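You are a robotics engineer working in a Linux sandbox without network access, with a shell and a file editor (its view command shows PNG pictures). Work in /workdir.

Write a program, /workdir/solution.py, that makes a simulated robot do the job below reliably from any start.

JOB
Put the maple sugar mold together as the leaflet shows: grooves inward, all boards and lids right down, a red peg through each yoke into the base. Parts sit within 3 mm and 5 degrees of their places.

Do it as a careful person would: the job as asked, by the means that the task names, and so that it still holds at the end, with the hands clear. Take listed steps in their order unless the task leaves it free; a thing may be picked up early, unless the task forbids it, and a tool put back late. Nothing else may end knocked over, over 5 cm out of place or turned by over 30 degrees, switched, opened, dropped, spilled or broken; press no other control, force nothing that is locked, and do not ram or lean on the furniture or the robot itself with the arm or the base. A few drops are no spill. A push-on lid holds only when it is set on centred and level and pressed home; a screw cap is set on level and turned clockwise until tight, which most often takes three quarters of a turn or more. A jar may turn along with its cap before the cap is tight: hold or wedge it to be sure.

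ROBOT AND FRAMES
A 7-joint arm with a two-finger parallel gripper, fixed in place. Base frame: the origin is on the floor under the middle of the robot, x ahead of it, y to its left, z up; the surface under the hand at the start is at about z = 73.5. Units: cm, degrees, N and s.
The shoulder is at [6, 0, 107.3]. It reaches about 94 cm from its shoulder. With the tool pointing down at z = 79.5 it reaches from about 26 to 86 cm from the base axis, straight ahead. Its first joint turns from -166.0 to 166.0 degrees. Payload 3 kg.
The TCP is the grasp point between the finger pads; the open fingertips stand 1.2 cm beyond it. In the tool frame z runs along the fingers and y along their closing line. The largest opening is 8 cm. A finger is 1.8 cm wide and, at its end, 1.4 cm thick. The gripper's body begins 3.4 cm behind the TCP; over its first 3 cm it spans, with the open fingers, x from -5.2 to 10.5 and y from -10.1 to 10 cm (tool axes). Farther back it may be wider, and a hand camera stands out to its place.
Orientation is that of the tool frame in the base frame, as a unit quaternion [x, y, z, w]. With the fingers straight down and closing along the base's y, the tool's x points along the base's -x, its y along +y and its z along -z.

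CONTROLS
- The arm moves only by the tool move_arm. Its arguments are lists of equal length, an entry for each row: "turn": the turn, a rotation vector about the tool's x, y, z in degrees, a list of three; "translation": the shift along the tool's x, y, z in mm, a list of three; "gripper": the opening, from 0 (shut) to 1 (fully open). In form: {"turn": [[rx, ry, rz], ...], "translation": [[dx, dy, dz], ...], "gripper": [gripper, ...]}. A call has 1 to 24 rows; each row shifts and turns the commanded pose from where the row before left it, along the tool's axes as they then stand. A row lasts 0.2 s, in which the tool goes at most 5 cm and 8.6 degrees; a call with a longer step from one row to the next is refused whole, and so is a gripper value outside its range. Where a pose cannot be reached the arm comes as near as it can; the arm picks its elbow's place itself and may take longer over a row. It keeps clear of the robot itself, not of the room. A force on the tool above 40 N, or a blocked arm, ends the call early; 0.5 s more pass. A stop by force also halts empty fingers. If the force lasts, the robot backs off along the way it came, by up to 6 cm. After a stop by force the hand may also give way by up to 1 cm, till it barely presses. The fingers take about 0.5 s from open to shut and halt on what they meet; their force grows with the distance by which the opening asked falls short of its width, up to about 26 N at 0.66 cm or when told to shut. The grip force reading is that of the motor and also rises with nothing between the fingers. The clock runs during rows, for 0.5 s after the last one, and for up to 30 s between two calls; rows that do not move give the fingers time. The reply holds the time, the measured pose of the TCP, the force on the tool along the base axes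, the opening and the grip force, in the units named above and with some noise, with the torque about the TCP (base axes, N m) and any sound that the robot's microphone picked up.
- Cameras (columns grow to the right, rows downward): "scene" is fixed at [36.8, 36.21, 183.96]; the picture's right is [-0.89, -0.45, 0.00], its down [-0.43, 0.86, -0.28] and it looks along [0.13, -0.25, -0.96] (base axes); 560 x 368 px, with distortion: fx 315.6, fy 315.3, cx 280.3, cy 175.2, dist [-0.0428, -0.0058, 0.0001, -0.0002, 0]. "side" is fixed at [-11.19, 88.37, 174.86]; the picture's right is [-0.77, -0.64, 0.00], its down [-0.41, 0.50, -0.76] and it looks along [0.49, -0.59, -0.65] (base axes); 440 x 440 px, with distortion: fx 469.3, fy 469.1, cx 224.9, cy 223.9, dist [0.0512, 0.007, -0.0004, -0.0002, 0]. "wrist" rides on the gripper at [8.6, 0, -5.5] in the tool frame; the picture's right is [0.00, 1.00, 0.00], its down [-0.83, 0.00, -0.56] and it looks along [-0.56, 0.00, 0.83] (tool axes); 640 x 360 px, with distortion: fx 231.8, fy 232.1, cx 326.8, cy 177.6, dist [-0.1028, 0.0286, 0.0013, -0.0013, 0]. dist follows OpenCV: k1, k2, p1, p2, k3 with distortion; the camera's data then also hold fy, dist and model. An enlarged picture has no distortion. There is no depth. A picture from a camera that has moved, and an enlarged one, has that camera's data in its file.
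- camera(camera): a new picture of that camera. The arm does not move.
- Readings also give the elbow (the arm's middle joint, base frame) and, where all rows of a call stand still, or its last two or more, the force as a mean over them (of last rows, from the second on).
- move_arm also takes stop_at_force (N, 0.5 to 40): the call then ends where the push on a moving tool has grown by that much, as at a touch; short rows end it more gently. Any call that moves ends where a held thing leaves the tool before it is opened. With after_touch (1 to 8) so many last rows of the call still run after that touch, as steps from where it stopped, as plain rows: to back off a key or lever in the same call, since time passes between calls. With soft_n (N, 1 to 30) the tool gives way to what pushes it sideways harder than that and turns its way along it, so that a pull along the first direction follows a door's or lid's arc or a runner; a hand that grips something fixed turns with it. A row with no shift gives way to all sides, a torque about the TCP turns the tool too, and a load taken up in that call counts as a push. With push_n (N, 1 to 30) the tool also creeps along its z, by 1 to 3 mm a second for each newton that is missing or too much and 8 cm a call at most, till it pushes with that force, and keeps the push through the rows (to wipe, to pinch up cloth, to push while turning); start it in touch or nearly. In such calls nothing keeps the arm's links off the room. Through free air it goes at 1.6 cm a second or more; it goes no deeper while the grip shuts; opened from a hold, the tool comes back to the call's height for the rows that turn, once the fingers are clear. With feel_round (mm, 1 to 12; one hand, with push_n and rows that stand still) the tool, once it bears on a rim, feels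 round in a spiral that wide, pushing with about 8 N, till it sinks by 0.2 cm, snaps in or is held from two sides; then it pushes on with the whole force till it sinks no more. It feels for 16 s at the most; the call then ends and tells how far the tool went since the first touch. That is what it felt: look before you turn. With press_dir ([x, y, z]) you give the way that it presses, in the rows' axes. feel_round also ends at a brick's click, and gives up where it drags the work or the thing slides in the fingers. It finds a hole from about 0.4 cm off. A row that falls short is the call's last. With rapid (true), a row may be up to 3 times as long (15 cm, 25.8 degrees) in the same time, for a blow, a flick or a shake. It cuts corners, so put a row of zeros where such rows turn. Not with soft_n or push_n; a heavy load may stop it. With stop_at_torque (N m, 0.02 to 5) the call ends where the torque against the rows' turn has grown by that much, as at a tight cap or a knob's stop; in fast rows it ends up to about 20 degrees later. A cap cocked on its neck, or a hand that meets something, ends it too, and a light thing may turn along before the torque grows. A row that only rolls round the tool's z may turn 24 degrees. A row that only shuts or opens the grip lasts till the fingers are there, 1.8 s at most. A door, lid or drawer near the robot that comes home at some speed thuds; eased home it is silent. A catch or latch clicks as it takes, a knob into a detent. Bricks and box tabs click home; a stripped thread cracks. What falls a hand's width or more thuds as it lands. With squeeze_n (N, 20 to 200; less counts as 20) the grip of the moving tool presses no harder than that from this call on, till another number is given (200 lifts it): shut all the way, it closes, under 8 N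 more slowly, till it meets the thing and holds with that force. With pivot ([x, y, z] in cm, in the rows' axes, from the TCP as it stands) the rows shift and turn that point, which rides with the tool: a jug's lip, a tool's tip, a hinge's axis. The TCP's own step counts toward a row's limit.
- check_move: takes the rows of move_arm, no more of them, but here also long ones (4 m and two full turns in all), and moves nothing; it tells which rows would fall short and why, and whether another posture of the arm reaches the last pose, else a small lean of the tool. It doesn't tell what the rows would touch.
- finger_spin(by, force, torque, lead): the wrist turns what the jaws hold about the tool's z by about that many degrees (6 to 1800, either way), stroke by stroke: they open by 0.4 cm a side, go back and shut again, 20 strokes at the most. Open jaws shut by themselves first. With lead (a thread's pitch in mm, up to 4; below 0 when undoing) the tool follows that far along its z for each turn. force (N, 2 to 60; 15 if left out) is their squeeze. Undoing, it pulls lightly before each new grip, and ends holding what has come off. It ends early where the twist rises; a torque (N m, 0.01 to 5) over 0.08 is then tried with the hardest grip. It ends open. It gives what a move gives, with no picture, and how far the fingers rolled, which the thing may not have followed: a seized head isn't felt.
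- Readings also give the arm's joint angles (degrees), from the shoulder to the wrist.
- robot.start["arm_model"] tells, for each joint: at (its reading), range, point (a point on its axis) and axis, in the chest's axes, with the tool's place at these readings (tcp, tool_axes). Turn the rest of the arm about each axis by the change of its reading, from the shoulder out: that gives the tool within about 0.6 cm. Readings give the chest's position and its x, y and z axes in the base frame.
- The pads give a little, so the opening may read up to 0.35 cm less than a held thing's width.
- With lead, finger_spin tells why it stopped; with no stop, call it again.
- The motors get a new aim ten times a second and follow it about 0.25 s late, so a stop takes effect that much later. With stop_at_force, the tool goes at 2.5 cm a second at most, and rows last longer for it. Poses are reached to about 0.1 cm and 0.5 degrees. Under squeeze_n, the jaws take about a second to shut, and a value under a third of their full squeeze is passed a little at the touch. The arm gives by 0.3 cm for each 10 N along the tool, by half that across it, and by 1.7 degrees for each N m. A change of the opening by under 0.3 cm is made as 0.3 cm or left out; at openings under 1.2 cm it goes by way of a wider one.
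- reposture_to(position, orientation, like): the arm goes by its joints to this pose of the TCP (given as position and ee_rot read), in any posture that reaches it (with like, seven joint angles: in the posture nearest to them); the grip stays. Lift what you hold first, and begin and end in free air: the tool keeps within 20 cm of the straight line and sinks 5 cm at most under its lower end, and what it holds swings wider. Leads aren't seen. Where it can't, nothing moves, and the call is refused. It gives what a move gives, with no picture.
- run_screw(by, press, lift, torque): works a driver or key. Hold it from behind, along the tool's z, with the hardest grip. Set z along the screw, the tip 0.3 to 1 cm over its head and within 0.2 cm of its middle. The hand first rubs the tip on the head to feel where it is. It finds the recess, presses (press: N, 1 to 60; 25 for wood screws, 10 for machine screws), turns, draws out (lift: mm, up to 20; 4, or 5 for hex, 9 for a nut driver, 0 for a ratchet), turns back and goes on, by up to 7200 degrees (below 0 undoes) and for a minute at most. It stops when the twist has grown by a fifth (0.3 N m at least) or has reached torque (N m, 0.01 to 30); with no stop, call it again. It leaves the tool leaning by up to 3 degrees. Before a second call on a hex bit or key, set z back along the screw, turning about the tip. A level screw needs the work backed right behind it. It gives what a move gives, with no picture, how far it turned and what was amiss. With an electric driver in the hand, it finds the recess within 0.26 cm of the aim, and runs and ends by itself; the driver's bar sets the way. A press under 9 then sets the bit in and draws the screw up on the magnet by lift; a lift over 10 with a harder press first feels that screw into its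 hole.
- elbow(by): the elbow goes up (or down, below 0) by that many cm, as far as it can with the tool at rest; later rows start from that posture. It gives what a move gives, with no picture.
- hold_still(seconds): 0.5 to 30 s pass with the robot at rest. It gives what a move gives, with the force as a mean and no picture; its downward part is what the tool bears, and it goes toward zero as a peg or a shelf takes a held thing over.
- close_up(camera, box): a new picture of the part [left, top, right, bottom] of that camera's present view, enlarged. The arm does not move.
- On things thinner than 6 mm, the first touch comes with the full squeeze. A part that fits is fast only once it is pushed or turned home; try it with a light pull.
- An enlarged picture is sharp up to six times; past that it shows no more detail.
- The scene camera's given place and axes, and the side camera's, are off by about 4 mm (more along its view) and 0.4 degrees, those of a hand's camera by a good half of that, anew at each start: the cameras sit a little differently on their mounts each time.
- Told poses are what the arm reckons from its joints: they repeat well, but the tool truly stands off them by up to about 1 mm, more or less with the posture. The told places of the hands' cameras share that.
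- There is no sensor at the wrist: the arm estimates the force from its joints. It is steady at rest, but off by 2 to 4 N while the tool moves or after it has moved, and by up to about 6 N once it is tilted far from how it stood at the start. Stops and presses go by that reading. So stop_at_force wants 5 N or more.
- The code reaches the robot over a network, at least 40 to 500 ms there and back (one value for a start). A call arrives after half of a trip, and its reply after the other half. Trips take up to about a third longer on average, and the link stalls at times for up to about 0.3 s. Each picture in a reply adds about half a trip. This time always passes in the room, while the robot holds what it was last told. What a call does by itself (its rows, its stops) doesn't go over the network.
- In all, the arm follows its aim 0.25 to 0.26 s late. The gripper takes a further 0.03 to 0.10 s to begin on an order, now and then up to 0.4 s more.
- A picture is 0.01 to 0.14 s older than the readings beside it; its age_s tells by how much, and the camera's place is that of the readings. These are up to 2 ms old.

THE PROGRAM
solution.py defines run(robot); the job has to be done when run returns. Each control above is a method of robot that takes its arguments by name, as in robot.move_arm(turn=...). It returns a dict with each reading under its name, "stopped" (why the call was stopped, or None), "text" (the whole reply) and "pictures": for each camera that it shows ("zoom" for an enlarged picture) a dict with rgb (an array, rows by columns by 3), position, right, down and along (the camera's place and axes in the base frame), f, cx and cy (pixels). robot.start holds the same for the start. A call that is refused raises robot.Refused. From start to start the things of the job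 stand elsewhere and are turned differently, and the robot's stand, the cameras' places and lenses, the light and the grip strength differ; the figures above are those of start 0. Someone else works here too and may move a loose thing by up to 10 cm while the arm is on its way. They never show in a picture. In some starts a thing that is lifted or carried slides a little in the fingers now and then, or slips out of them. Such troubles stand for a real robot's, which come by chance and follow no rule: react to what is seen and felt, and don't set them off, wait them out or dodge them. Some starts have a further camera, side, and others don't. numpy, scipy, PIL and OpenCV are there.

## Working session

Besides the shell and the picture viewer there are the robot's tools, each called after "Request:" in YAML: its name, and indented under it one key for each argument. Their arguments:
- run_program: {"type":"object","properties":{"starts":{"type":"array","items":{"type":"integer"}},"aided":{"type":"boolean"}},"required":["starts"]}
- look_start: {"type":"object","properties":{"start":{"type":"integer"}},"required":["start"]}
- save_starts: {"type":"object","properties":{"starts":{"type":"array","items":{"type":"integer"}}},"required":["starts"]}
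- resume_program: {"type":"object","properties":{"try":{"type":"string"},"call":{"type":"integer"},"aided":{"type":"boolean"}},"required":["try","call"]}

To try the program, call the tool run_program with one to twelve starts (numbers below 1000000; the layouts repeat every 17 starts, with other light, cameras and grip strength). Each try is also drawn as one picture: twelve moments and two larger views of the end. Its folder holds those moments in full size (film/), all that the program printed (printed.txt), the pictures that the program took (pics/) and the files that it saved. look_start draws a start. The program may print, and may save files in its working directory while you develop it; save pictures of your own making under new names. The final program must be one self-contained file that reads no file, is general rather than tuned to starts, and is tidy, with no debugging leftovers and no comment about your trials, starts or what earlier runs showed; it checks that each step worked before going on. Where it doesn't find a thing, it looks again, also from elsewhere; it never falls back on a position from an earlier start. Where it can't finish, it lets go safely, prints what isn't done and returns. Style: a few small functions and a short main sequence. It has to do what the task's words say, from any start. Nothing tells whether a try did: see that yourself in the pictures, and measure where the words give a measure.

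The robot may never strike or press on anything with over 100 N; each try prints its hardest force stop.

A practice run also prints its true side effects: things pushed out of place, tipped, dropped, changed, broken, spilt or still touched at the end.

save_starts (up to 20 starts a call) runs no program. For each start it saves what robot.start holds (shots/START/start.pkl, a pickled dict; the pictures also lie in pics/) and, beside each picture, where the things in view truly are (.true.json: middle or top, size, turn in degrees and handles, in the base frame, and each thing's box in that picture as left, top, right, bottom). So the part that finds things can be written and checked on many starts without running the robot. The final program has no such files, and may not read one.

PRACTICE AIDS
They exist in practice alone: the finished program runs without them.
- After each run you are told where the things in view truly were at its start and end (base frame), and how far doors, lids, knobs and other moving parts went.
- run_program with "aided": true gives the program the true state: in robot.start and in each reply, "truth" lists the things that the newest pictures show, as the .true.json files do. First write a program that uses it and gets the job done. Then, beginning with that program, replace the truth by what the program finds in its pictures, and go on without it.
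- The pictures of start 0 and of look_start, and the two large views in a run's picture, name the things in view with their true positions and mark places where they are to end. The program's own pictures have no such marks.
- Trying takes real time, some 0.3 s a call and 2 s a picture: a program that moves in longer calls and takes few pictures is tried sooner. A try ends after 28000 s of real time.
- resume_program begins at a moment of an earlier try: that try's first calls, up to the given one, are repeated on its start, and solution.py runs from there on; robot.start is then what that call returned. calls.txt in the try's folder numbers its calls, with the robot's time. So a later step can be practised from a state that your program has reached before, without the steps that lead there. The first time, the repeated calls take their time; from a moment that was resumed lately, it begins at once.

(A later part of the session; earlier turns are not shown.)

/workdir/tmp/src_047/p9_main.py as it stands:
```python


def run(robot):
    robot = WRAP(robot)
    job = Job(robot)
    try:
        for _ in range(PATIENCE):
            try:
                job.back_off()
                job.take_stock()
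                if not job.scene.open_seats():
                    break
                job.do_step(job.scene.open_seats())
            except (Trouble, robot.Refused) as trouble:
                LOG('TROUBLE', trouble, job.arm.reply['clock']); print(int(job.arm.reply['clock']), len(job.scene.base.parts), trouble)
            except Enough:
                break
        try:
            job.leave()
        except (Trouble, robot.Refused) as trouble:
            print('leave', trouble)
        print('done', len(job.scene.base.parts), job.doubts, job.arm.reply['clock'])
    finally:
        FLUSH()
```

```bash
cd /workdir; ls; ls tmp | head -100; cat tmp/build.sh; cat tmp/sum.sh; wc -l src/* solution.py
```

```text
pics
runs
shots
solution.py
src
start0
tmp
a.png
all.txt
b.png
build.sh
c.png
col.py
common.py
d.png
dbg1.py
dbg2.py
dbg3.py
debug_head.py
dev.py
e1.py
e2.py
e3.py
e4.py
e5.py
e70.py
e73.py
e79.py
e80.py
ed.py
f1.png
f10.png
f5.png
final.py
final_solution.py
hd.py
io_.py
lg.sh
lint.py
lq.sh
m303.pkl
m312.pkl
m327.pkl
main_final.py
mont.py
o1.txt
o2.txt
old_solution.py
ov.py
p7_old.py
parts_param.py
planall.py
raw.py
rect.py
room4.png
room8.png
rp.py
s1.py
s331.py
sc0.png
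sc1.png
sc2.png
snap.py
src_019
src_024
src_029
src_033
src_036
src_040
src_047
src_051
src_v1
sum.sh
t1.py
t10.py
t11.py
t12.py
t13.py
t14.py
t15.py
t16.py
t17.py
t18.py
t19.py
t2.py
t20.py
t21.py
t22.py
t23.py
t24.py
t25.py
t26.py
t27.py
t28.py
t29.py
t3.py
t30.py
t31.py
t32.py
t33.py
t34.py
t35.py
t36.py
t37.py
t38.py
t39.py
t4.py
cd /workdir; (cat src/p[1-8]*.py; echo "PATIENCE, SEED, STOP_AT, TIP, DROP, CHANCE, ROWS = 10, 0, None, {}, {}, 0, (3, 11)"; echo "FORGET, PRESET = {}, None"; echo "$1"; cat tmp/debug_head.py src/p9*.py) > solution.py; python3 -c "import solution"
#!/bin/bash
# usage: sum.sh RUN : notable events per start
for d in /workdir/runs/$1_*; do echo "== ${d##*_}"; awk '/^=== pick/{k=$3} /^=== insert/{n=$3} /^gap/{ if ($2>(k=="yoke"?0.6:0.33)) printf "gap %s%s %s; ", k, n, $2} /^TROUBLE/{printf "\n  %s\n", $0} /^seek/{printf "seek %s %s; ", $2, $0 ~ /board/ ? $4 : $3} /^=== (set down|push|drag)/{printf "%s; ", $2} /^miss/{printf "miss; "} /^route/{if ($2>=1) printf "badroute %s; ", $2} END{print ""}' $d/log.txt; done
    79 src/p1_geometry.py
   124 src/p2_shapes.py
   121 src/p3_parts.py
   148 src/p4_vision.py
   161 src/p5_search.py
   194 src/p6_arm.py
   225 src/p7_scene.py
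   697 src/p8_job.py
    29 src/p9_main.py
  1725 solution.py
  3503 total
```

```bash
cd /workdir; cat src/p8_job.py | sed -n 1,360p
```

```text
# ---------------------------------------------------------------- choosing grips

# Pairs of faces by which a part can be turned over: the axis across them, their distance and a point between them.
PINCHES = {
    SIDE: [(2, 5.6, (x, -0.1, 2.8)) for x in np.linspace(-10.4, 10.4, 9)]
    + [(1, 1.3, (x, 0, z)) for x in (0, 7.8, -7.8) for z in (0.9, 4.7)],
    CROSS: [(0, 5.6, (0, 0, z)) for z in (0.7, 2.4, 4.1)] + [(2, 4.8, (x, 0, 2.4)) for x in (-2.1, 0, 2.1)]
    + [(1, 0.8, (x, 0, z)) for x in (-2, 0, 2) for z in (0.8, 2.4, 4)],
    YOKE: [(2, 1.4, (x, 0, 2.5)) for x in (0, 2.2, -2.2)] + [(2, 3.2, (x, 0, 1.6)) for x in (-4.4, 4.4)]
    + [(1, 1.6, (x, 0, 2.5)) for x in (0, 2, -2, 4.2, -4.2)],
    PEG: [(1, 1.8, (0, 0, 7.5)), (1, 0.8, (0, 0, 4))],
    LID: [(0, 6.2, (0, y, 1.15)) for y in (-1.8, 0, 1.8)] + [(1, 5, (x, 0, 1.15)) for x in (-2.4, 0, 2.4)]
    + [(axis, 1.8, (0, 0, 3)) for axis in (0, 1)]}


@functools.cache
def grips(kind):
    """Ways to hold a part for setting it in, cheapest first.

    Each is a cost, the tool's pose in the part's frame, and the roll that the fingers give the part as they close.
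    """
    offsets = {SIDE: (0, 2.6, 5.2, 7.8, 10.4), YOKE: (0, 2, 3.5, 5.1)}.get(kind, (0,))
    rolls = {SIDE: (0, 3, 6), YOKE: (0, 5, 10), LID: (0, 5, 10)}.get(kind, (0,))
    leans = (0, 8, 15, 22, 30, 38) + (45, 52, 60) * (kind is PEG)
    offsets, rolls, leans = (sorted({*values, *(-v for v in values)}) for values in (offsets, rolls, leans))
    found = []
    for x, spin, lean in itertools.product(offsets, range(0, 360, 30 if kind in (LID, PEG) else 180), leans):
        grip = shift(x, 0, kind.grip_z + 0.01 * abs(lean) * (kind in (YOKE, LID))) @ turn(z=spin) @ DOWN @ turn(y=lean)
        if not collides([(BODY, grip)], [(kind.shape, STILL)], 0.1):
            found += [(abs(x) / 5 + (roll / 8) ** 2 + (lean / 20) ** 2 + 0.3 * (spin % 90 > 0), grip,
                       turn(*roll * turn(z=spin)[:3, 0])) for roll in rolls]
    return sorted(found, key=lambda option: option[0])


@functools.cache
def turning_grips(kind):
    """Ways to hold a part for turning it over: a cost, the width held and the tool's pose in the part's frame."""
    axes = (turn(z=-90), STILL, turn(x=90))
    found = [(depth, width, shift(*point) @ axes[axis] @ half @ turn(y=angle) @ shift(z=-depth) @ turn(x=roll))
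             for axis, width, point in PINCHES[kind] for half in HALF_TURN for angle in np.arange(0, 360, 7.5)
             for depth, roll in [(0, 0), (0.7, 0), (1.1, 0)] + [(0, 5), (0, -5)] * (kind is SIDE and width > 5)]
    return [(cost, width, grip) for cost, width, grip in found
            if not collides(hand_at(grip, width + 0.6), [(kind.shape, STILL)], 0.2)]


@functools.cache
def stances(kind):
    """The ways a part can be set down, each with the number of turns that it is then away from upright.

    From those that are well tilted it topples onto a face.
    """
    def both(x=0, y=0):
        return [turn(x, y), turn(-x, -y)]

    by_turns = {SIDE: [[STILL], both(x=90), both(x=90)],
                CROSS: [[STILL, DOWN], both(y=90), both(x=90)],
                YOKE: [[STILL], both(y=90), both(x=90)],
                PEG: [[], both(y=90) + both(y=120)],
                LID: [[STILL] + both(x=42) + both(y=38), both(x=90) + both(y=90)]}
    return [(left, resting(kind.shape, rotation)) for left, some in enumerate(by_turns[kind]) for rotation in some]


def off_table(tool, opening):
    """The tool, raised as far as its fingertips need to clear the table."""
    return raised(tool, np.clip(TABLE + 0.2 - lowest(hand_at(tool, opening)[1:]), 0, 1.25))


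def has_room(tool, opening, others, margin):
    hand = hand_at(tool, opening)
    return lowest(hand[:1]) > TABLE + 0.6 and lowest(hand) > TABLE + 0.15 and not collides(hand, others, margin)


def opening_for(tool, width, others):
    """How wide the fingers can be opened to take a part with the tool here; 0 if they cannot get at it."""
    if reachable(tool) and reachable(backed(tool, 7)):
        taking = off_table(tool, width + 1.3)
        for opening in (min(width + 2.4, 8), width + 1.3):
            if has_room(taking, opening, others, 0.3) and has_room(backed(taking, 6), opening, others, 0.3):
                return opening
    return 0


def bites(kind, grip, width):
    """Whether both finger pads get a fair hold on the part."""
    pads = [[(x, side * (width / 2 - 0.2), z) for x in (-0.7, 0, 0.7) for z in (0, 0.8)] for side in (1, -1)]
    return all(kind.shape.holds(apply(grip, pad), 0.1).any() for pad in pads)


def ways_in(scene, part, grip, seats):
    """Cost, seat and turn of each way to set in a part that is held with this grip."""
    kind, others, loose = part.kind, scene.solids(part), scene.solids(part, *scene.base.members())
    for seat, same in itertools.product(seats, kind.same):
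        pose = scene.base.pose @ BASE.seats[seat][1] @ same
        if reachable(pose @ grip) and has_room(raised(pose @ grip, 0.8), kind.width + 1, others, 0.2) \
                and not collides([(kind.shape, raised(pose, height)) for height in (0, 2, 5)], loose, 0):
            yield strain(pose @ grip) + 1e-3 * RANDOM.random(), seat, same


def best_pick(scene, parts, seats):
    """The least cost of getting one of these parts into a seat, and the arguments of the pick that has it."""
    kind, least, best = BASE.seats[seats[0]][0], np.inf, None
    for (cost, grip, roll), part in itertools.product(grips(kind), parts):
        if cost > least:
            break
        tool, others = part.pose @ roll @ grip, scene.solids(part)
        cost += strain(tool) + scene.doubt(tool)
        if cost < least and (opening := opening_for(tool, kind.width, others)):
            held = inv(part.pose @ roll) @ off_table(tool, opening)
            cost += min((way[0] for way in ways_in(scene, part, held, seats)), default=np.inf)
            if cost < least and bites(kind, held, kind.width):
                least, best = cost, (part, grip, roll, kind.width, opening)
    return least, best


def free_spots(scene, part, stance, grip, width):
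    """Ways to set the part down on the bare table with this grip, the best first: cost, pose, and pose at rest."""
    shape, others = part.kind.shape, scene.solids(part)
    places, options = table_grid(1)[scene.room > 2], []
    for yaw in range(0, 360, 15):
        pose = turn(z=yaw) @ stance
        room = charted(scene.room, places[:, None] + apply(pose, shape.points[::len(shape.points) // 60])).min(1)
        costs = abs(norm(places[:, :2], axis=1) - 60) / 10 + np.where(room > 1.2, 4 / (room + 1), np.inf)
        for _ in range(15):
            if costs.min(initial=np.inf) < np.inf:
                place = places[costs.argmin()]
                options.append((costs.min() + strain(shift(*place) @ pose @ grip), shift(*place) @ pose))
                costs[norm(places - place, axis=1) < 5] = np.inf
    for cost, pose in sorted(options, key=lambda option: option[0]):
        if opening_for(pose @ grip, width, others) and not collides([(shape, pose)], others, 1.5):
            yield cost, pose, toppled(shape, pose)


def propped(slope):
    """In the frame of a rim: a side board that has its foot on the table and leans on that rim."""
    return turn(x=slope - 90) @ shift(0, -0.65, -RIM_HEIGHT / np.sin(np.radians(slope)))


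def propping_spots(scene, part, grip, width):
    """Like free_spots, for leaning a flat side board on a rim of the base."""
    others, loose, options = scene.solids(part), scene.solids(part, *scene.base.members()), []
    for (rim, reach), x, facing in itertools.product(RIMS, range(-12, 13, 2), HALF_TURN):
        rim = scene.base.pose @ rim @ shift(x)
        rest = rim @ propped(27) @ facing
        if abs(x) < reach - 2 and not collides([(SIDE.shape, rest)], loose, 0.7):
            for slope in (27, 22, 17, 11, 5):
                pose = rim @ turn(x=slope - 31.5) @ propped(31.5) @ facing
                if opening_for(pose @ grip, width, others):
                    options.append((abs(x) / 4 + 8 / reach + (27 - slope) / 15 + strain(pose @ grip), pose, rest))
                    break
    return sorted(options, key=lambda option: option[0])


def best_push(scene, part):
    """For a side board that leans on a rim: the cost of pushing it upright, the fingers' path, and its pose then.

    The fingertips first sink, which keeps the board's foot on the table; then the hand leans back to clear its top.
    """
    others, pushes = scene.solids(part), []
    for (rim, reach), facing in itertools.product(RIMS * (part.kind is SIDE), HALF_TURN):
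        seen = inv(scene.base.pose @ rim) @ part.pose
        rim, slope = scene.base.pose @ rim @ shift(seen[0, 3]), heading(seen[1:, 2])
        if abs(seen[0, 3]) < reach and 23 < slope < 58 \
                and apart(SIDE.shape, part.pose, rim @ propped(slope) @ facing) < 1.2:
            for spin, first in itertools.product((90, -90), (0, -10)):
                start, low, end = (seen[1, 3] - 1.2, 0.75, first), (-2.4, 0.2, 0), (-1.1, 1.0, 24)
                path = [rim @ shift(0, y, z - RIM_HEIGHT) @ turn(x=lean) @ shift(0, -0.95, 1.15) @ turn(z=spin) @ DOWN
                        for y, z, lean in (*np.linspace(start, low, 12, endpoint=False), *np.linspace(low, end, 9))]
                if all(reachable(tool) and has_room(tool, 0, others, 0.2) for tool in path[::4]):
                    pushes.append((strain(path[0]) + strain(path[-1]), path, rim @ propped(90) @ facing))
    return min(pushes, key=lambda push: push[0], default=None)


def turning_options(part):
    """Cost, turns left, grip, width, hold and stance of each way to set a part down anew."""
    spins = PEG.same[:6] if part.kind is PEG else [STILL]
    for spin, (cost, width, grip) in itertools.product(spins, turning_grips(part.kind)):
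        tool = part.pose @ spin @ grip
        if tool[2, 2] < -0.3 and abs(tool[2, 1]) < 0.7 and reachable(tool):
            held = inv(part.pose) @ off_table(tool, width + 1.3)
            cost += strain(tool) + 0.3 * RANDOM.random() + abs(held[0, 3]) / 5 + abs(tool[2, 1]) / 0.15
            for left, stance in stances(part.kind):
                down = raised(stance, TABLE) @ inv(spin) @ held
                if down[2, 2] < 0.05 and abs(down[2, 1]) < 0.1 and backed(down, 22)[2, 3] > TABLE + 11 \
                        and has_room(down, width + 1.3, [], 0):
                    lean = 8.4 * (1 + down[2, 2]) + 30 * max(0, down[2, 2] + 0.6)
                    yield cost + 12 * left + lean, left, spin @ grip, width, held, stance @ inv(spin)


def possible_turns(scene, parts):
    """The turning options for which the fingers can get at the part, cheapest first, each with part and opening."""
    options = [(*option, part) for part in parts for option in turning_options(part)]
    for option in sorted(options, key=lambda option: option[0] + scene.doubt(option[-1].pose @ option[2])):
        _, _, grip, width, held, _, part = option
        if bites(part.kind, held, width) and (opening := opening_for(part.pose @ grip, width, scene.solids(part))):
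            yield *option, opening


def effort(scene, part, pose, seats):
    """About what it would cost to get the part into a seat if it lay in this pose."""
    with moved(part, righted(part.kind, pose)):
        if push := best_push(scene, part):
            return push[0] + effort(scene, part, push[2], seats)
        cost = best_pick(scene, [part], seats)[0]
        return cost if cost < np.inf else 10 + next(possible_turns(scene, [part]), [60])[0]


def best_turn(scene, parts, seats, most):
    """The arguments of a pick and of a set-down that leave a part at most so many turns from upright.

    A part is put down the same way up only where it is then easier to get at.
    """
    tried, plans, now = [], [], {part: effort(scene, part, part.pose, seats) for part in parts}
    for cost, left, grip, width, held, stance, part, opening in possible_turns(scene, parts):
        if left <= most and tried.count(left) < 6 and all(left <= plan[1] for plan in plans):
            tried.append(left)
            spots = propping_spots(scene, part, held, width) if part.kind is SIDE and left == 1 \
                else free_spots(scene, part, stance, held, width)
            for more, pose, rest in itertools.islice(spots, 20):
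                later = effort(scene, part, rest, seats)
                if later < min(60, now[part] - 1 if rest[2, :3] @ part.pose[2, :3] > 0.99 else 60):
                    total = cost + scene.doubt(part.pose @ grip) + more + later
                    plans.append((total, left, (part, grip, STILL, width, opening), (pose, rest)))
    return min(plans, key=lambda plan: plan[0])[2:] if plans else None


def pressing_poses(part, x):
    """Poses of the shut fingers on top of a part, x along it from its middle, the most upright first."""
    ray = part.middle + x * part.pose[:3, 0] + np.outer(np.arange(-3, 16, 0.05), UP)
    tops = ray[part.kind.shape.holds(apply(inv(part.pose), ray), 0.5)][-1:] + 0.8 * UP
    return [posed(top, spin, 0, -lean) for top in tops for lean in (0, 15, 22, 30, 45) for spin in range(0, 180, 30)]


def slides(part):
    """Ways to pull a part over the table: where to press, and the steps. The free end of a side board trails."""
    holds = (0, -7, 7, -12, 12) if part.kind is SIDE else (0,)
    for distance, slant, x in itertools.product((3, 6, 10, 15), range(-150, 181, 30), holds):
        if abs(slant) <= {0: 180, 7: 0, 12: 120}[abs(x)]:
            point, gone = part.middle + x * part.pose[:3, 0], np.linspace(0, distance, 2 * distance + 1)
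            way = turn(z=heading(part.pose[:, 0]) + slant + 180 * (x < 0))[:3, 0]
            left = 2 * np.degrees(np.arctan(np.tan(np.radians(slant / 2)) * np.exp(-gone / 25 * bool(x))))
            yield x, [shift(*point + d * way) @ turn(z=slant - angle) @ shift(*-point) for d, angle in zip(gone, left)]


def best_drag(scene, part, seats):
    """A pressing pose on a part, and the steps of a motion that takes the part to where it can be got at."""
    shape, others, flat = part.kind.shape, scene.solids(part), toppled(part.kind.shape, part.pose)
    flat, drags = raised(flat, TABLE - lowest([(shape, flat)])), []
    for x, steps in slides(part):
        pose = steps[-1] @ flat
        middle = apply(pose, shape.middle)
        if collides([(shape, raised(at @ part.pose, 0.2)) for at in steps[:1:-2]], others, -0.1) \
                or charted(scene.beyond, middle) > 1:
            continue
        for tool in pressing_poses(part, x):
            if all(reachable(at @ tool) and has_room(at @ tool, 0, others, 0.3) for at in steps[::6] + steps[-1:]):
                cost = 40 if collides([(shape, pose)], others, 0) else effort(scene, part, pose, seats)
                cost += abs(norm(middle[:2]) - 60) / 4 - min(charted(scene.room, middle), 6) / 2
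                drags.append((cost + scene.doubt(steps[-1] @ tool) + 3 * RANDOM.random(), tool, steps))
                break
    return min(drags, key=lambda drag: drag[0])[1:] if drags else None


# ---------------------------------------------------------------- the job

PATIENCE = 30


class Job:
    """The arm's actions on the scene.

    doubts: the seats whose parts did not look right at the last inspection; carried: the load at the last survey.
    """

    def __init__(self, robot):
        self.arm, self.scene, self.surveys, self.doubts, self.carried = Arm(robot), Scene(), 0, [], None
        camera = robot.start["pictures"]["scene"]
        eye, sight = np.array(camera["position"]), np.array(camera["along"])
        self.ahead = azimuth(eye + sight * (TABLE - eye[2]) / sight[2])

    def go(self, goal):
        self.arm.travel(goal, self.scene.solids())

    def look_at(self, points, spin, lean=0):
        """A close view of these points, with the hand at this spin and leaning outward as far as it must."""
        place = (points.min(0) + points.max(0)) / 2
        for distance, outward in itertools.product((23, 30, 37), (0, 15, 30, 45)):
            camera = distance * np.array([0.3, 0, -0.95])
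            tool = posed(place, spin, 0, -outward) @ turn(y=lean) @ shift(*camera - MOUNT[:3, 3])
            solids = self.arm.solids(tool)
            if reachable(tool) and lowest(solids) > TABLE + 3 and not collides(solids, self.scene.solids(), 2):
                self.go(tool)
                return [self.arm.look(points)]
        return []

    def look_at_mold(self, *spins_and_leans):
        base = self.scene.base
        broadside = np.clip(wrap(heading(base.pose[:, 1]) - azimuth(base.middle) + 45, 180) - 45, -75, -15)
        corners = apply(base.pose, base.whole.corners)
        return [view for spin, lean in spins_and_leans for view in self.look_at(corners, broadside + spin, lean)]

    def survey(self):
        """Views of the whole table, from other places each time."""
        swing, radius = ((0, 58), (-12, 52), (12, 62))[self.surveys % 3]
        middle = self.ahead + swing * (1 if self.scene.base in self.scene.things else 3)
        self.surveys += 1
        if not self.arm.load:
            self.arm.gripper = 1.0
        views = []
        for angle in np.array([-45, -15, 15, 45]) * (1 if azimuth(self.arm.pose[:, 3]) < middle else -1):
            self.go(posed(apply(turn(z=middle + angle), (radius, 0, 4.7)) + SHOULDER, 0, 0, 18))
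            views.append(self.arm.look())
        return views

    def calibrate(self):
        """Find how the wrist camera sits, from several views of the base."""
        base = self.scene.base
        fits = [Fit([view], BASE.shape, base.pose, [0.4, 0.4, 0.3, 0.4, 0.4, 1], self.scene.solids(base))
                for view in self.look_at_mold((0, 0), (0, -18), (90, 0), (180, 0), (180, 15))]
        for f in fits: LOG('calib', f.support, f.moved)
        if len(fits) < 4 or any(fit.support < SEEN for fit in fits):
            raise Trouble("the base is not where it was")
        mount = calibrated_mount(fits)
        poses = [fit.views[0].tool @ mount @ inv(fit.views[0].camera) @ fit.pose for fit in fits]
        LOG('spread', [round(apart(BASE.shape, poses[0], pose), 2) for pose in poses])
        if max(apart(BASE.shape, poses[0], pose) for pose in poses) > 0.6:
            raise Trouble("the views of the base do not agree")
        self.arm.mount = mount
        LOG('mount', six_of(inv(MOUNT) @ self.arm.mount))

    def inspect(self):
        """Look at the last two steps from both sides; a part that is found out of its seat is a spare one again."""
        scene, views = self.scene, self.look_at_mold((0, -6), (180, -6))
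        SNAP('inspect', scene, views)
        steps = [kind for kind in PARTS if any(part.kind is kind for part in scene.base.members())][-2:]
        recent = {seat: part for seat, part in sorted(scene.base.parts.items(), reverse=True) if part.kind in steps}
        if scene.confirm(scene.base, views, LOOSE, recent) < HALF_HIDDEN:
            raise Trouble("the base is not where it was")
        self.doubts = []
        for seat, part in recent.items():
            if not scene.sits_right(seat, views):
                del scene.base.parts[seat]
                if not self.seek(part.kind, part.pose[:2, 3]):
                    scene.base.parts[seat] = part
                    self.doubts.append(seat)

    def seek(self, kind, mishap):
        """Find a lost part by looking from close by at the places where it may be. True if it is found."""
        scene = self.scene
        seats = [pose for _, _, pose in scene.vacancies(kind)]
        for pose, spread in scene.whereabouts(kind, mishap, seats):
            place, margin = apply(pose, kind.shape.middle), spread * np.diag([1, 1, 0])
            around = np.r_[apply(pose, kind.shape.corners), place + margin, place - margin]
            views = [view for spin in (0, 90, 180) for view in self.look_at(around, spin)]
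            hints = [pose] + [seat for seat in seats if norm(seat[:2, 3] - place[:2]) < spread]
            merit, pose = scene.fallen(kind, views, hints)[0] if views else (0, STILL)
            LOG('seek', kind.name, spread, place, merit, six_of(pose)); SNAP('seek', scene, views, kind); [DRAW(v, kind.shape, pose, scene.solids()) for v in views]
            if merit > 0.45:
                scene.adopt(kind, pose)
                return True
```

```bash
cd /workdir; cat src/p8_job.py | sed -n 360,700p; cat src/p9_main.py; cat tmp/main_final.py; cat tmp/final.py; cat tmp/debug_head.py
```

```text
                return True
        return False

    def take_stock(self):
        """Find out afresh where everything is and what is done; a part that keeps giving trouble is put aside."""
        arm, scene, mishap = self.arm, self.scene, self.arm.pose[:2, 3]
        views = self.survey()
        scene.update(views, arm.load)
        if scene.base not in scene.things:
            raise Trouble("the base is not in sight")
        self.ahead = azimuth(scene.base.middle)
        if arm.mount is MOUNT:
            self.calibrate()
            for view in views:
                view.camera = view.tool @ arm.mount
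            scene.update(views, arm.load)
        if arm.load and arm.load is self.carried:
            self.put_aside()
            raise Trouble("a part had to be put aside")
        self.carried = arm.load
        while (seats := scene.open_seats()) and not arm.load:
            kind = BASE.seats[seats[0]][0]
            if not scene.lacks(kind, None) or not self.seek(kind, mishap):
                break
        if scene.base.parts:
            self.inspect()

    def locate(self, part, *sigmas):
        """Find a part near where it was, within the first of these spreads that fits."""
        views = [self.arm.look(part.corners)]
        if not any(self.scene.confirm(part, views, sigma) > SEEN for sigma in sigmas):
            self.scene.missed = [part.middle]
            raise Trouble(f"the {part.kind.name} is not where it was")

    def grasp(self, kind, goal, width):
        """Feel the way down to goal, shut the fingers, and check that they hold something of this width."""
        arm = self.arm
        arm.approach(backed(goal, 3))
        if arm.move(goal, 0.5, stop_at_force=8):
            arm.settle(goal, np.zeros((1, 3)), 0.06)
        elif norm((arm.pose - goal)[:3, 3]) > 1.2:
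            raise Trouble(f"the hand met something on its way to the {kind.name}")
        arm.set_opening(0)
        LOG('grip', arm.opening, arm.reply['finger_force'], arm.reply['wrist_force'])
        if abs(arm.opening - width + 0.05) > 0.25:
            arm.set_opening(arm.opening + (arm.opening > 0.3))
            raise Trouble(f"the grip on the {kind.name} failed")

    def pick(self, part, grip, roll, width, opening):
        """Look at the part from close by, take it and lift it clear."""
        arm, scene, kind = self.arm, self.scene, part.kind
        LOG('=== pick', kind.name, six_of(part.pose), 'grip', six_of(grip @ DOWN), six_of(roll)[3], width, opening, np.array(posture(part.pose @ roll @ grip)), arm.reply['clock'])
        scene.failed.append(part.pose @ roll @ grip)
        arm.gripper = opening / 8
        self.go(backed(off_table(part.pose @ roll @ grip, opening), 7))
        standing = [LOOSE * (1, 1, 1, 1, 1, kind is not PEG) + 1e-3] if part.upright else []
        self.locate(part, *standing, SEATED * 1.5, TUMBLED / 2)
        aim = levelled(kind, part.pose) @ roll
        self.grasp(kind, off_table(aim @ grip, opening), width)
        slip = six_of(inv(arm.pose) @ aim @ grip) * (1, 0, 1, 0, 1, kind is LID and part.upright)
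        arm.load = Thing(kind, step(slip) @ inv(grip))
        rack = next((thing for thing in scene.things if part in thing.parts.values()), None)
        scene.remove(part)
        scene.failed.pop()
        if rack and rack.kind is SIDE_RACK:
            self.draw_in(rack)
        way = (aim[:3, 2] if part.upright else UP) * (4.5 if kind is PEG else 2)
        arm.move(shift(*way) @ arm.pose, 0.5)
        INJECT(self)

    def draw_in(self, rack):
        """With one side board gripped in the rack, pull the rack in until the other one is within reach too."""
        for board in rack.parts.values():
            inward = board.pose[:3, 1] * np.sign(board.pose[:3, 1] @ (SHOULDER - board.middle))
            for distance in np.arange(0, 4.3, 0.7):
                pull = shift(*inward * distance)
                if any(reachable(pull @ board.pose @ roll @ grip) for cost, grip, roll in grips(SIDE) if cost < 2.2):
                    break
            if distance:
                LOG('drag', distance)
                if not self.arm.move(pull @ self.arm.pose, 0.3, stop_at_force=15):
                    raise Trouble("the rack does not slide")
                self.arm.move(shift(*-0.05 * inward) @ self.arm.pose)
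                rack.move_to(pull @ rack.pose)

    def measure_hold(self):
        """Find where the part sits in the fingers. Gives how far it has slid, or None if it is not seen there."""
        load, before = self.arm.load, self.arm.load.pose
        view = self.arm.look(apply(self.arm.pose, load.corners))
        view.hand, roll, twist = view.hand[:-1], 2 if self.arm.opening > 3 else 0.4, 3 if load.kind is LID else 0.3

        def fitted(x, z, pitch, wide):
            return Fit([view], load.kind.shape, view.tool @ shift(x, 0, z) @ turn(y=pitch) @ before,
                       [0.3 * wide, 0.03, 0.45 * wide, roll, 3 * wide, twist], pivot=view.tool)

        def merit(fit):
            slide = norm(six_of(inv(view.tool) @ fit.pose @ inv(before)))
            return fit.support * fit.share * fit.count ** 0.5 / (1 + slide / 40) * (1.15 if fit is near else 1)

        near = fitted(0, 0, 0, 1)
        LOG('hold', near.support, near.count, near.moved, self.arm.opening); DRAW(view, load.kind.shape, near.pose, [])
        slides = itertools.product((0, -1.3, 1.3, -2.6, 2.6), (0, 0.9), (0, -15, 15, -30, 30))
        sure = near.support > (SEEN if load.kind is LID else 0.85)
        best = near if sure else max([near] + [fitted(*slide, 2) for slide in slides], key=merit)
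        if best is not near: LOG('wide hold', best.support, best.count, six_of(inv(view.tool) @ best.pose @ inv(before))); DRAW(view, load.kind.shape, best.pose, [])
        if best.support < 0.45:
            return None
        pose = near.steadied([0.05, 0.03, 0.04, 0.3, 0.3, 0.15 + twist / 6]) if best is near else best.pose
        load.pose = inv(view.tool) @ pose
        return apart(load.kind.shape, before, load.pose)

    def let_go(self, spread):
        """Open the fingers, draw back, and give the part where it now is."""
        arm, part = self.arm, self.arm.load
        arm.load, part.pose = None, arm.pose @ part.pose
        arm.set_opening(arm.opening + spread)
        arm.move(backed(arm.pose, 6), 1)
        return part

    def set_down(self, pose, rest):
        """Let go of the held part in this pose, from which it comes to rest. False if it has slid too far for that."""
        arm = self.arm
        LOG('=== set down', six_of(pose), np.array(posture(pose @ inv(arm.load.pose))))
        self.go(raised(pose, 5) @ inv(arm.load.pose))
        if self.measure_hold() and not opening_for(pose @ inv(arm.load.pose), arm.opening, self.scene.solids()):
            return False
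        above = raised(pose, 1.5) @ inv(arm.load.pose)
        arm.approach(above)
        arm.settle(above, arm.load.corners[[0, 7]], 0.1)
        arm.move(raised(arm.pose, -1.9), 0.2, stop_at_force=6)
        LOG('down', six_of(inv(pose) @ arm.pose @ arm.load.pose), arm.reply['wrist_force'], arm.reply['joint angles'])
        part = self.let_go(1.3)
        self.scene.things.append(Thing(part.kind, righted(part.kind, rest)))
        return True

    def put_aside(self):
        """Set the held part down somewhere: as near to upright as it goes, else leaning."""
        load = self.arm.load
        for lean in (None, 55, -55, 30, -30, 0):
            level = [stance for _, stance in stances(load.kind)]
            for stance in level if lean is None else [resting(load.kind.shape, DOWN @ turn(y=lean) @ load.pose)]:
                spot = next(free_spots(self.scene, load, stance, inv(load.pose), self.arm.opening), None)
                if spot and self.set_down(*spot[1:]):
                    return

    def measure_mold(self, kind):
        """Find where the base is, and how the parts that form the seat for this kind stand on it."""
        scene, base = self.scene, self.scene.base
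        view = self.arm.look(apply(base.pose, base.whole.corners))
        if scene.confirm(base, [view], NUDGED) <= SEEN:
            raise Trouble("the base is not where it was")
        plays = {SIDE: [0.07, 0.06, 0.02, 0.7, 0.05, 0.15], CROSS: [0.06, 0.06, 0.02, 0.5, 0.2, 0.8],
                 YOKE: [0.1, 0.1, 0.03, 0.3, 0.3, 1]}
        for seat, part in base.parts.items():
            if part.kind in {SIDE: (), CROSS: (SIDE,), YOKE: (SIDE,), PEG: (YOKE,), LID: (SIDE, CROSS)}[kind]:
                nominal = base.pose @ BASE.seats[seat][1]
                fit = Fit([view], part.kind.shape, nominal, plays[part.kind], scene.solids(part))
                if fit.support > 0.5:
                    part.pose = fit.pose
                    LOG('  part', seat, fit.support, fit.count, fit.moved)

    def seat_pose(self, seat):
        """The seat's pose, following the parts that form it."""
        base, (kind, nominal) = self.scene.base, BASE.seats[seat]
        x = nominal[0, 3]

        def follow(index, y, z):
            return apply(inv(base.pose) @ base.parts[index].pose @ inv(BASE.seats[index][1]), (x, y, z))

        middle, angle = (x, 0), 0
        if kind is PEG:
            middle = follow(seat - 2, 0, 7.8)
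        elif kind is not SIDE:
            right, left = follow(0, -2.9, 7.2), follow(1, 2.9, 7.2)
            middle, angle = (right + left) / 2, heading(left - right) - 90
        if kind is LID:
            middle[0], angle = (follow(seat - 9, 0, 7.2) + follow(seat - 8, 0, 7.2))[0] / 2, angle / 2
        return base.pose @ shift(*middle[:2]) @ turn(z=angle) @ shift(-x) @ nominal

    def lead_in(self, target, marks, end):
        """Dip the thin end of a side board into its slot, bring it to the outer corner, and lower the rest."""
        arm = self.arm

        def tool(along, across, height, pitch):
            tip = target @ shift(end * (14 + along), across, height)
            return tip @ turn(y=end * pitch) @ shift(-end * 14) @ inv(arm.load.pose)

        arm.approach(tool(-0.45, 0.2, 1.6, 13))
        arm.settle(tool(-0.45, 0.2, 1.0, 13), marks, 0.08)
        arm.move(raised(arm.pose, -0.7), 0.1, stop_at_force=6)
        for along, pitch in ((-0.3, 13), (-0.1, 6), (0.08, 2.8), (0.08, 0)):
            if not arm.stopped:
                arm.move(tool(along, -0.1, 0.25, pitch), 0.3, stop_at_force=8)
                LOG('slid', (apply(inv(target) @ arm.pose, marks) * 10).round(1).tolist(), arm.reply['wrist_force'])

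    def lower_into(self, target, seat, end):
        """Lower the held part into its seat. True if it went right down; a yoke, till a finger meets the boards."""
        arm, load, kind = self.arm, self.arm.load, self.arm.load.kind
        marks = apply(load.pose, np.outer((1, -1), (*kind.foot, 0)))
        above = raised(target, kind.entry + 0.15) @ inv(load.pose)
        if kind is SIDE:
            self.lead_in(target, marks, end)
        else:
            arm.approach(raised(above, 0.6))
            arm.settle(above, marks, 0.035)
            arm.move(raised(arm.pose, -1.2 if kind is PEG else -0.5), 0.1, stop_at_force=6)
        LOG('enter', (apply(inv(target) @ arm.pose, marks) * 10).round(1).tolist(), arm.reply['wrist_force'])
        if kind is PEG and not arm.stopped:
            hole = (self.scene.base.pose @ BASE.seats[seat][1])[:3, 3]
            over_hole = shift(*hole - target[:3, 3] + 1.3 * UP) @ target @ inv(load.pose)
            if arm.move(over_hole, 0.3, stop_at_force=7):
                arm.settle(over_hole, marks, 0.05)
        if not arm.stopped:
            arm.move(raised(arm.pose, -0.45 - (arm.pose @ load.pose - target)[2, 3]), 0.2, stop_at_force=7)
        for feel in (True, True, False) if kind is PEG else (False,):
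            gap = (apply(arm.pose, marks)[:, 2] - target[2, 3]).mean()
            LOG('gap', gap, (apply(inv(target) @ arm.pose, marks) * 10).round(1).tolist(), arm.reply['wrist_force'], arm.reply['wrist_torque'])
            if gap < (0.6 if kind is YOKE else 0.33):
                return True
            if feel:
                arm.follow([], rest=4, feel_round=3, **arm.pressing)
        arm.move(raised(arm.pose, above[2, 3] + 0.6 - arm.pose[2, 3]), 0.5)
        return False

    def release(self, seat):
        """Let go of a part in its seat and see that it stays there."""
        arm, base, held = self.arm, self.scene.base, Thing(self.arm.load.kind, self.arm.load.pose)
        base.parts[seat] = Thing(held.kind, self.seat_pose(seat))
        self.let_go(1.0)
        views = [arm.look(apply(base.pose, base.whole.corners))]
        if self.scene.confirm(base, views, NUDGED, [seat]) <= SEEN or not self.scene.sits_right(seat, views):
            arm.set_opening(0)
            if abs(arm.opening - held.kind.width) < 0.3:
                arm.load = held
                del base.parts[seat]
            raise Trouble(f"the {held.kind.name} does not sit right")

    def insert(self, seats):
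        """Set the held part into one of these seats."""
        arm, scene, kind = self.arm, self.scene, self.arm.load.kind
        for attempt in range(6 if kind is BASE.seats[seats[0]][0] else 0):
            ways = list(ways_in(scene, arm.load, inv(arm.load.pose), seats))
            if not ways:
                break
            _, seat, same = min(ways)
            LOG('=== insert', seat, arm.reply['clock'])
            lookout = raised(scene.base.pose @ BASE.seats[seat][1], kind.entry + 4) @ same @ inv(arm.load.pose)
            self.go(raised(lookout, 7) @ shift(5) if kind is SIDE else lookout)
            slid = self.measure_hold()
            if slid is None or slid > 1.5:
                continue
            self.measure_mold(kind)
            end = (-1) ** attempt * (1 if inv(arm.load.pose)[0, 3] > 0 else -1)
            jitter = shift(*RANDOM.normal(size=2) * 0.03 * attempt)
            if self.lower_into(self.seat_pose(seat) @ same @ jitter, seat, end):
                return self.release(seat)
        self.put_aside()
        raise Trouble(f"the {kind.name} does not go in")

    def drag(self, part, tool, steps):
        """Press the shut fingers lightly on a part and pull it along."""
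        arm = self.arm
        LOG('=== drag', part.kind.name, six_of(part.pose), apply(steps[-1], part.middle) - part.middle, six_of(steps[-1])[5], np.array(posture(tool)))
        self.scene.failed.append(tool)
        arm.gripper = 0.0
        self.go(raised(tool, 2.5))
        if not arm.move(raised(tool, -1.2), 0.2, stop_at_force=6):
            LOG('touch', (arm.pose - tool)[2, 3], arm.reply['wrist_force'])
            arm.follow([], rest=4, **arm.pressing)
            LOG('press', (arm.pose - tool)[2, 3], arm.reply['wrist_force'])
            arm.follow([at @ arm.pose for at in steps[1:]], stop_at_force=18, **arm.pressing)
            LOG('dragged', (arm.pose - tool)[:3, 3], arm.reply['wrist_force'])
        arm.move(raised(arm.pose, 4))
        self.scene.remove(part)

    def push(self, part, path):
        """With the shut fingers, push the foot of a leaning side board up to the base."""
        arm = self.arm
        LOG('=== push', six_of(part.pose), np.array(posture(path[0])), np.array(posture(path[-1])))
        arm.gripper = 0.0
        self.go(raised(path[0], 8))
        self.locate(part, TUMBLED / 3, TUMBLED / 2)
        if not (push := best_push(self.scene, part)):
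            raise Trouble("the side board does not lean on the base")
        _, path, part.pose = push
        arm.approach(raised(path[0], 3))
        if arm.move(path[0], 0.5, stop_at_force=8):
            arm.follow(path[1:], stop_at_force=10)
            LOG('pushed', six_of(inv(path[-1]) @ arm.pose), arm.reply['wrist_force'])
        arm.move(backed(arm.pose, 6), 0.5)

    def fetch(self, seats):
        """Pick up a part for one of these seats; one that has fallen may have to be turned or pulled clear first."""
        scene, kind = self.scene, BASE.seats[seats[0]][0]
        spare = scene.spare(kind)
        for part in spare:
            if push := best_push(scene, part):
                return self.push(part, push[1])
        loose = [part for part in spare if part in scene.things]
        for parts in ([part for part in loose if not part.upright], loose, spare):
            cost, pick = best_pick(scene, parts, seats)
            awkward = [part for part in parts if cost > 4 and not (pick and part.upright)]
            if turning := best_turn(scene, awkward, seats, 0 if pick else 2):
                self.pick(*turning[0])
                return self.set_down(*turning[1]) or self.put_aside()
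            if pick:
                return self.pick(*pick)
        for part in spare:
            if drag := best_drag(scene, part, seats):
                self.drag(part, *drag)
                raise Trouble(f"the {kind.name} had to be pulled clear")
        raise Trouble(f"no {kind.name} can be got at")

    def do_step(self, seats):
        """Fill these seats, which all take the same kind of part."""
        for _ in range(2 * len(seats) + 8):
            if seats := [seat for seat in seats if seat not in self.scene.base.parts]:
                (self.insert if self.arm.load else self.fetch)(seats)

    def back_off(self):
        """Get the hand up from among the things."""
        if self.arm.pose[2, 3] < TRAVEL_LEVEL + 5:
            self.arm.move(raised(self.arm.pose, 5) if self.arm.load else backed(self.arm.pose, 5), 1)

    def leave(self):
        """Set down what is held and take the hand up and away."""
        self.back_off()
        if self.arm.load:
            self.put_aside()
        self.go(posed(SHOULDER + (50, 0, 5), 0, 0, 0))

    def report(self):
        """Print what is not done."""
        empty = [kind.name for seat, (kind, _) in enumerate(BASE.seats) if seat not in self.scene.base.parts]
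        faults = [f"a {name} is not in" for name in empty] \
            + [f"a {BASE.seats[seat][0].name} may not sit right" for seat in self.doubts]
        print(f"Not done: {', '.join(faults)}." if faults else "The mold is put together.")



def run(robot):
    robot = WRAP(robot)
    job = Job(robot)
    if PRESET:
        mount, (x, y, a), seats = PRESET
        job.arm.mount = MOUNT @ step(np.array(mount))
        job.scene.base = Thing(BASE, shift(x, y, TABLE) @ turn(z=a), seats)
        job.scene.things, job.scene.absent = [job.scene.base], [Thing(t.kind, STILL) for t in job.scene.absent[1:]]
    try:
        for _ in range(PATIENCE):
            try:
                job.back_off()
                job.take_stock()
                if not job.scene.open_seats():
                    break
                job.do_step(job.scene.open_seats())
            except (Trouble, robot.Refused) as trouble:
                LOG('TROUBLE', trouble, job.arm.reply['clock']); print(int(job.arm.reply['clock']), len(job.scene.base.parts), trouble)
            except Enough:
                break
        try:
            job.leave()
        except (Trouble, robot.Refused) as trouble:
            print('leave', trouble)
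        print('done', len(job.scene.base.parts), job.doubts, job.arm.reply['clock'])
    finally:
        FLUSH()

def run(robot):
    job = Job(robot)
    for _ in range(PATIENCE):
        try:
            job.back_off()
            job.take_stock()
            if not job.scene.open_seats():
                break
            job.do_step(job.scene.open_seats())
        except (Trouble, robot.Refused) as trouble:
            print(f"Looking again, because {trouble}.")
    with contextlib.suppress(Trouble, robot.Refused):
        job.leave()
    job.report()
import glob,re
s=''.join(open(f).read() for f in sorted(glob.glob('/workdir/src/p[1-8]*.py'))).rstrip('\n')+'\n\n'+open('/workdir/tmp/main_final.py').read()
s=s.replace('; self.reply = reply','')
s=re.sub(r'^ *(if .*: |for .*: )?(LOG|SNAP|DRAW|INJECT)\(.*\n','',s,flags=re.M)
s=re.sub(r'\n{3,}(# -----)',r'\n\n\n\1',s)
s=re.sub(r'([^\n])\n\n(# -----)',r'\1\n\n\n\2',s)
assert not re.search(r'LOG|SNAP|DRAW|INJECT|\.reply',s)
open('/workdir/tmp/final_solution.py','w').write(s)
compile(s,'x','exec'); print(s.count('\n'),'lines; longest',max(map(len,s.split('\n'))))

_LOG, _PICS, _SNAPS = [], [], []
np.set_printoptions(precision=2, suppress=True, linewidth=200)
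def LOG(*a):
    _LOG.append(' '.join('%.2f' % x if isinstance(x, (float, np.floating)) else ' '.join(str(x).split()) for x in a))
def DRAW(view, shape, pose, others):
    if not _PICS or _PICS[-1][0] is not view:
        if _PICS: _PICS[-1] = (None, cv2.imencode('.jpg', _PICS[-1][1])[1])
        _PICS.append((view, np.clip(view.rgb[..., ::-1] * 1.4, 0, 255).astype(np.uint8)))
    _LOG[-1] += ' #%d' % (len(_PICS) - 1)
    for u in view.pixels(visible_edges(view, shape, pose, others)[0]):
        cv2.circle(_PICS[-1][1], tuple(int(x) for x in u * 16), 9, (0, 255, 0), -1, cv2.LINE_AA, 4)
def SNAP(what, scene, views, kind=None):
    _SNAPS.append(dict(what=what, kind=kind and kind.name, tint=scene.tint,
        views=[(cv2.imencode('.png', v.rgb.astype(np.uint8))[1], v.tool, v.camera, v.f, v.centre, norm((v.hand[1][1] - v.hand[2][1])[:3, 3])) for v in views],
        things=[(t.kind.name, t.pose, {s: p.pose for s, p in t.parts.items()}) for t in scene.things]))
    LOG('snap', len(_SNAPS) - 1, what)
def FLUSH():
    import resource, time
    LOG('peak MB', resource.getrusage(0).ru_maxrss // 1024, 'cpu', time.process_time())
    open('log.txt', 'w').write('\n'.join(_LOG) + '\n')
    import pickle
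    pickle.dump(_SNAPS, open('snaps.pkl', 'wb'))
    pickle.dump([im if v is None else cv2.imencode('.jpg', im)[1] for v, im in _PICS], open('overlays.pkl', 'wb'))
class Enough(Exception):
    pass
class WRAP:
    """own fault injection: opens the fingers in a row of the move after a pick"""
    def __init__(self, robot):
        self._r, self.drop, self.n = robot, None, {}
        if 'scene' not in robot.start.get('pictures', {}): self.start = dict(robot.start, pictures=robot.camera(camera='scene')['pictures'])
        self.rng = np.random.default_rng(int(abs(robot.start['position'][0]) * 100) + SEED)
    def __getattr__(self, name):
        return getattr(self._r, name)
    def move_arm(self, **k):
        if self.drop is None:
            return self._r.move_arm(**k)
        (row, w), self.drop = self.drop, None
        row = min(row, len(k['turn']) - 2)
        k = dict(turn=k['turn'][:row + 2], translation=k['translation'][:row + 2], gripper=[0.0] * row + [min(1, (w + 0.8) / 8)] * 2)
        self._r.move_arm(**k)
        r = self._r.move_arm(turn=[[0, 0, 0]] * 5, translation=[[0, 0, 0]] * 5, gripper=[k['gripper'][-1]] * 2 + [0.0] * 3)
        LOG('INJECTED', row, r['position'])
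        return r
def INJECT(job):
    w, arm = job.arm.robot, job.arm
    name = arm.load.kind.name
    n = w.n[name] = w.n.get(name, 0) + 1
    if n == 1 and name in FORGET:
        for t in job.scene.things:
            if t.kind.name == FORGET[name]: t.parts = {}; LOG('FORGOT', t.kind.name)
    if n == 1 and FORGET.get(name) == 'loose':
        job.scene.things = [t for t in job.scene.things if t.kind.name != name]; LOG('FORGOT loose')
    if STOP_AT == name: raise Enough()
    if n in TIP.get(name, ()):
        pose = next(free_spots(job.scene, arm.load, resting(arm.load.kind.shape, STILL), inv(arm.load.pose), arm.opening))[1]
        tool = raised(pose, 4) @ inv(arm.load.pose) @ turn(x=w.rng.choice([-35, 35]))
        job.go(tool); arm.set_opening(7); arm.move(raised(arm.pose, 8)); LOG('TIPPED'); arm.set_opening(0)
    elif n in DROP.get(name, ()) or w.rng.random() < CHANCE:
        w.drop = (int(w.rng.integers(*ROWS)), arm.opening)
```

```bash
cd /workdir; bash tmp/build.sh 'PATIENCE=30'; ls runs | tail -5; grep -c . solution.py
```

```text
052_start330
052_start331
053_start327
054_start327
055_start327
1534
```

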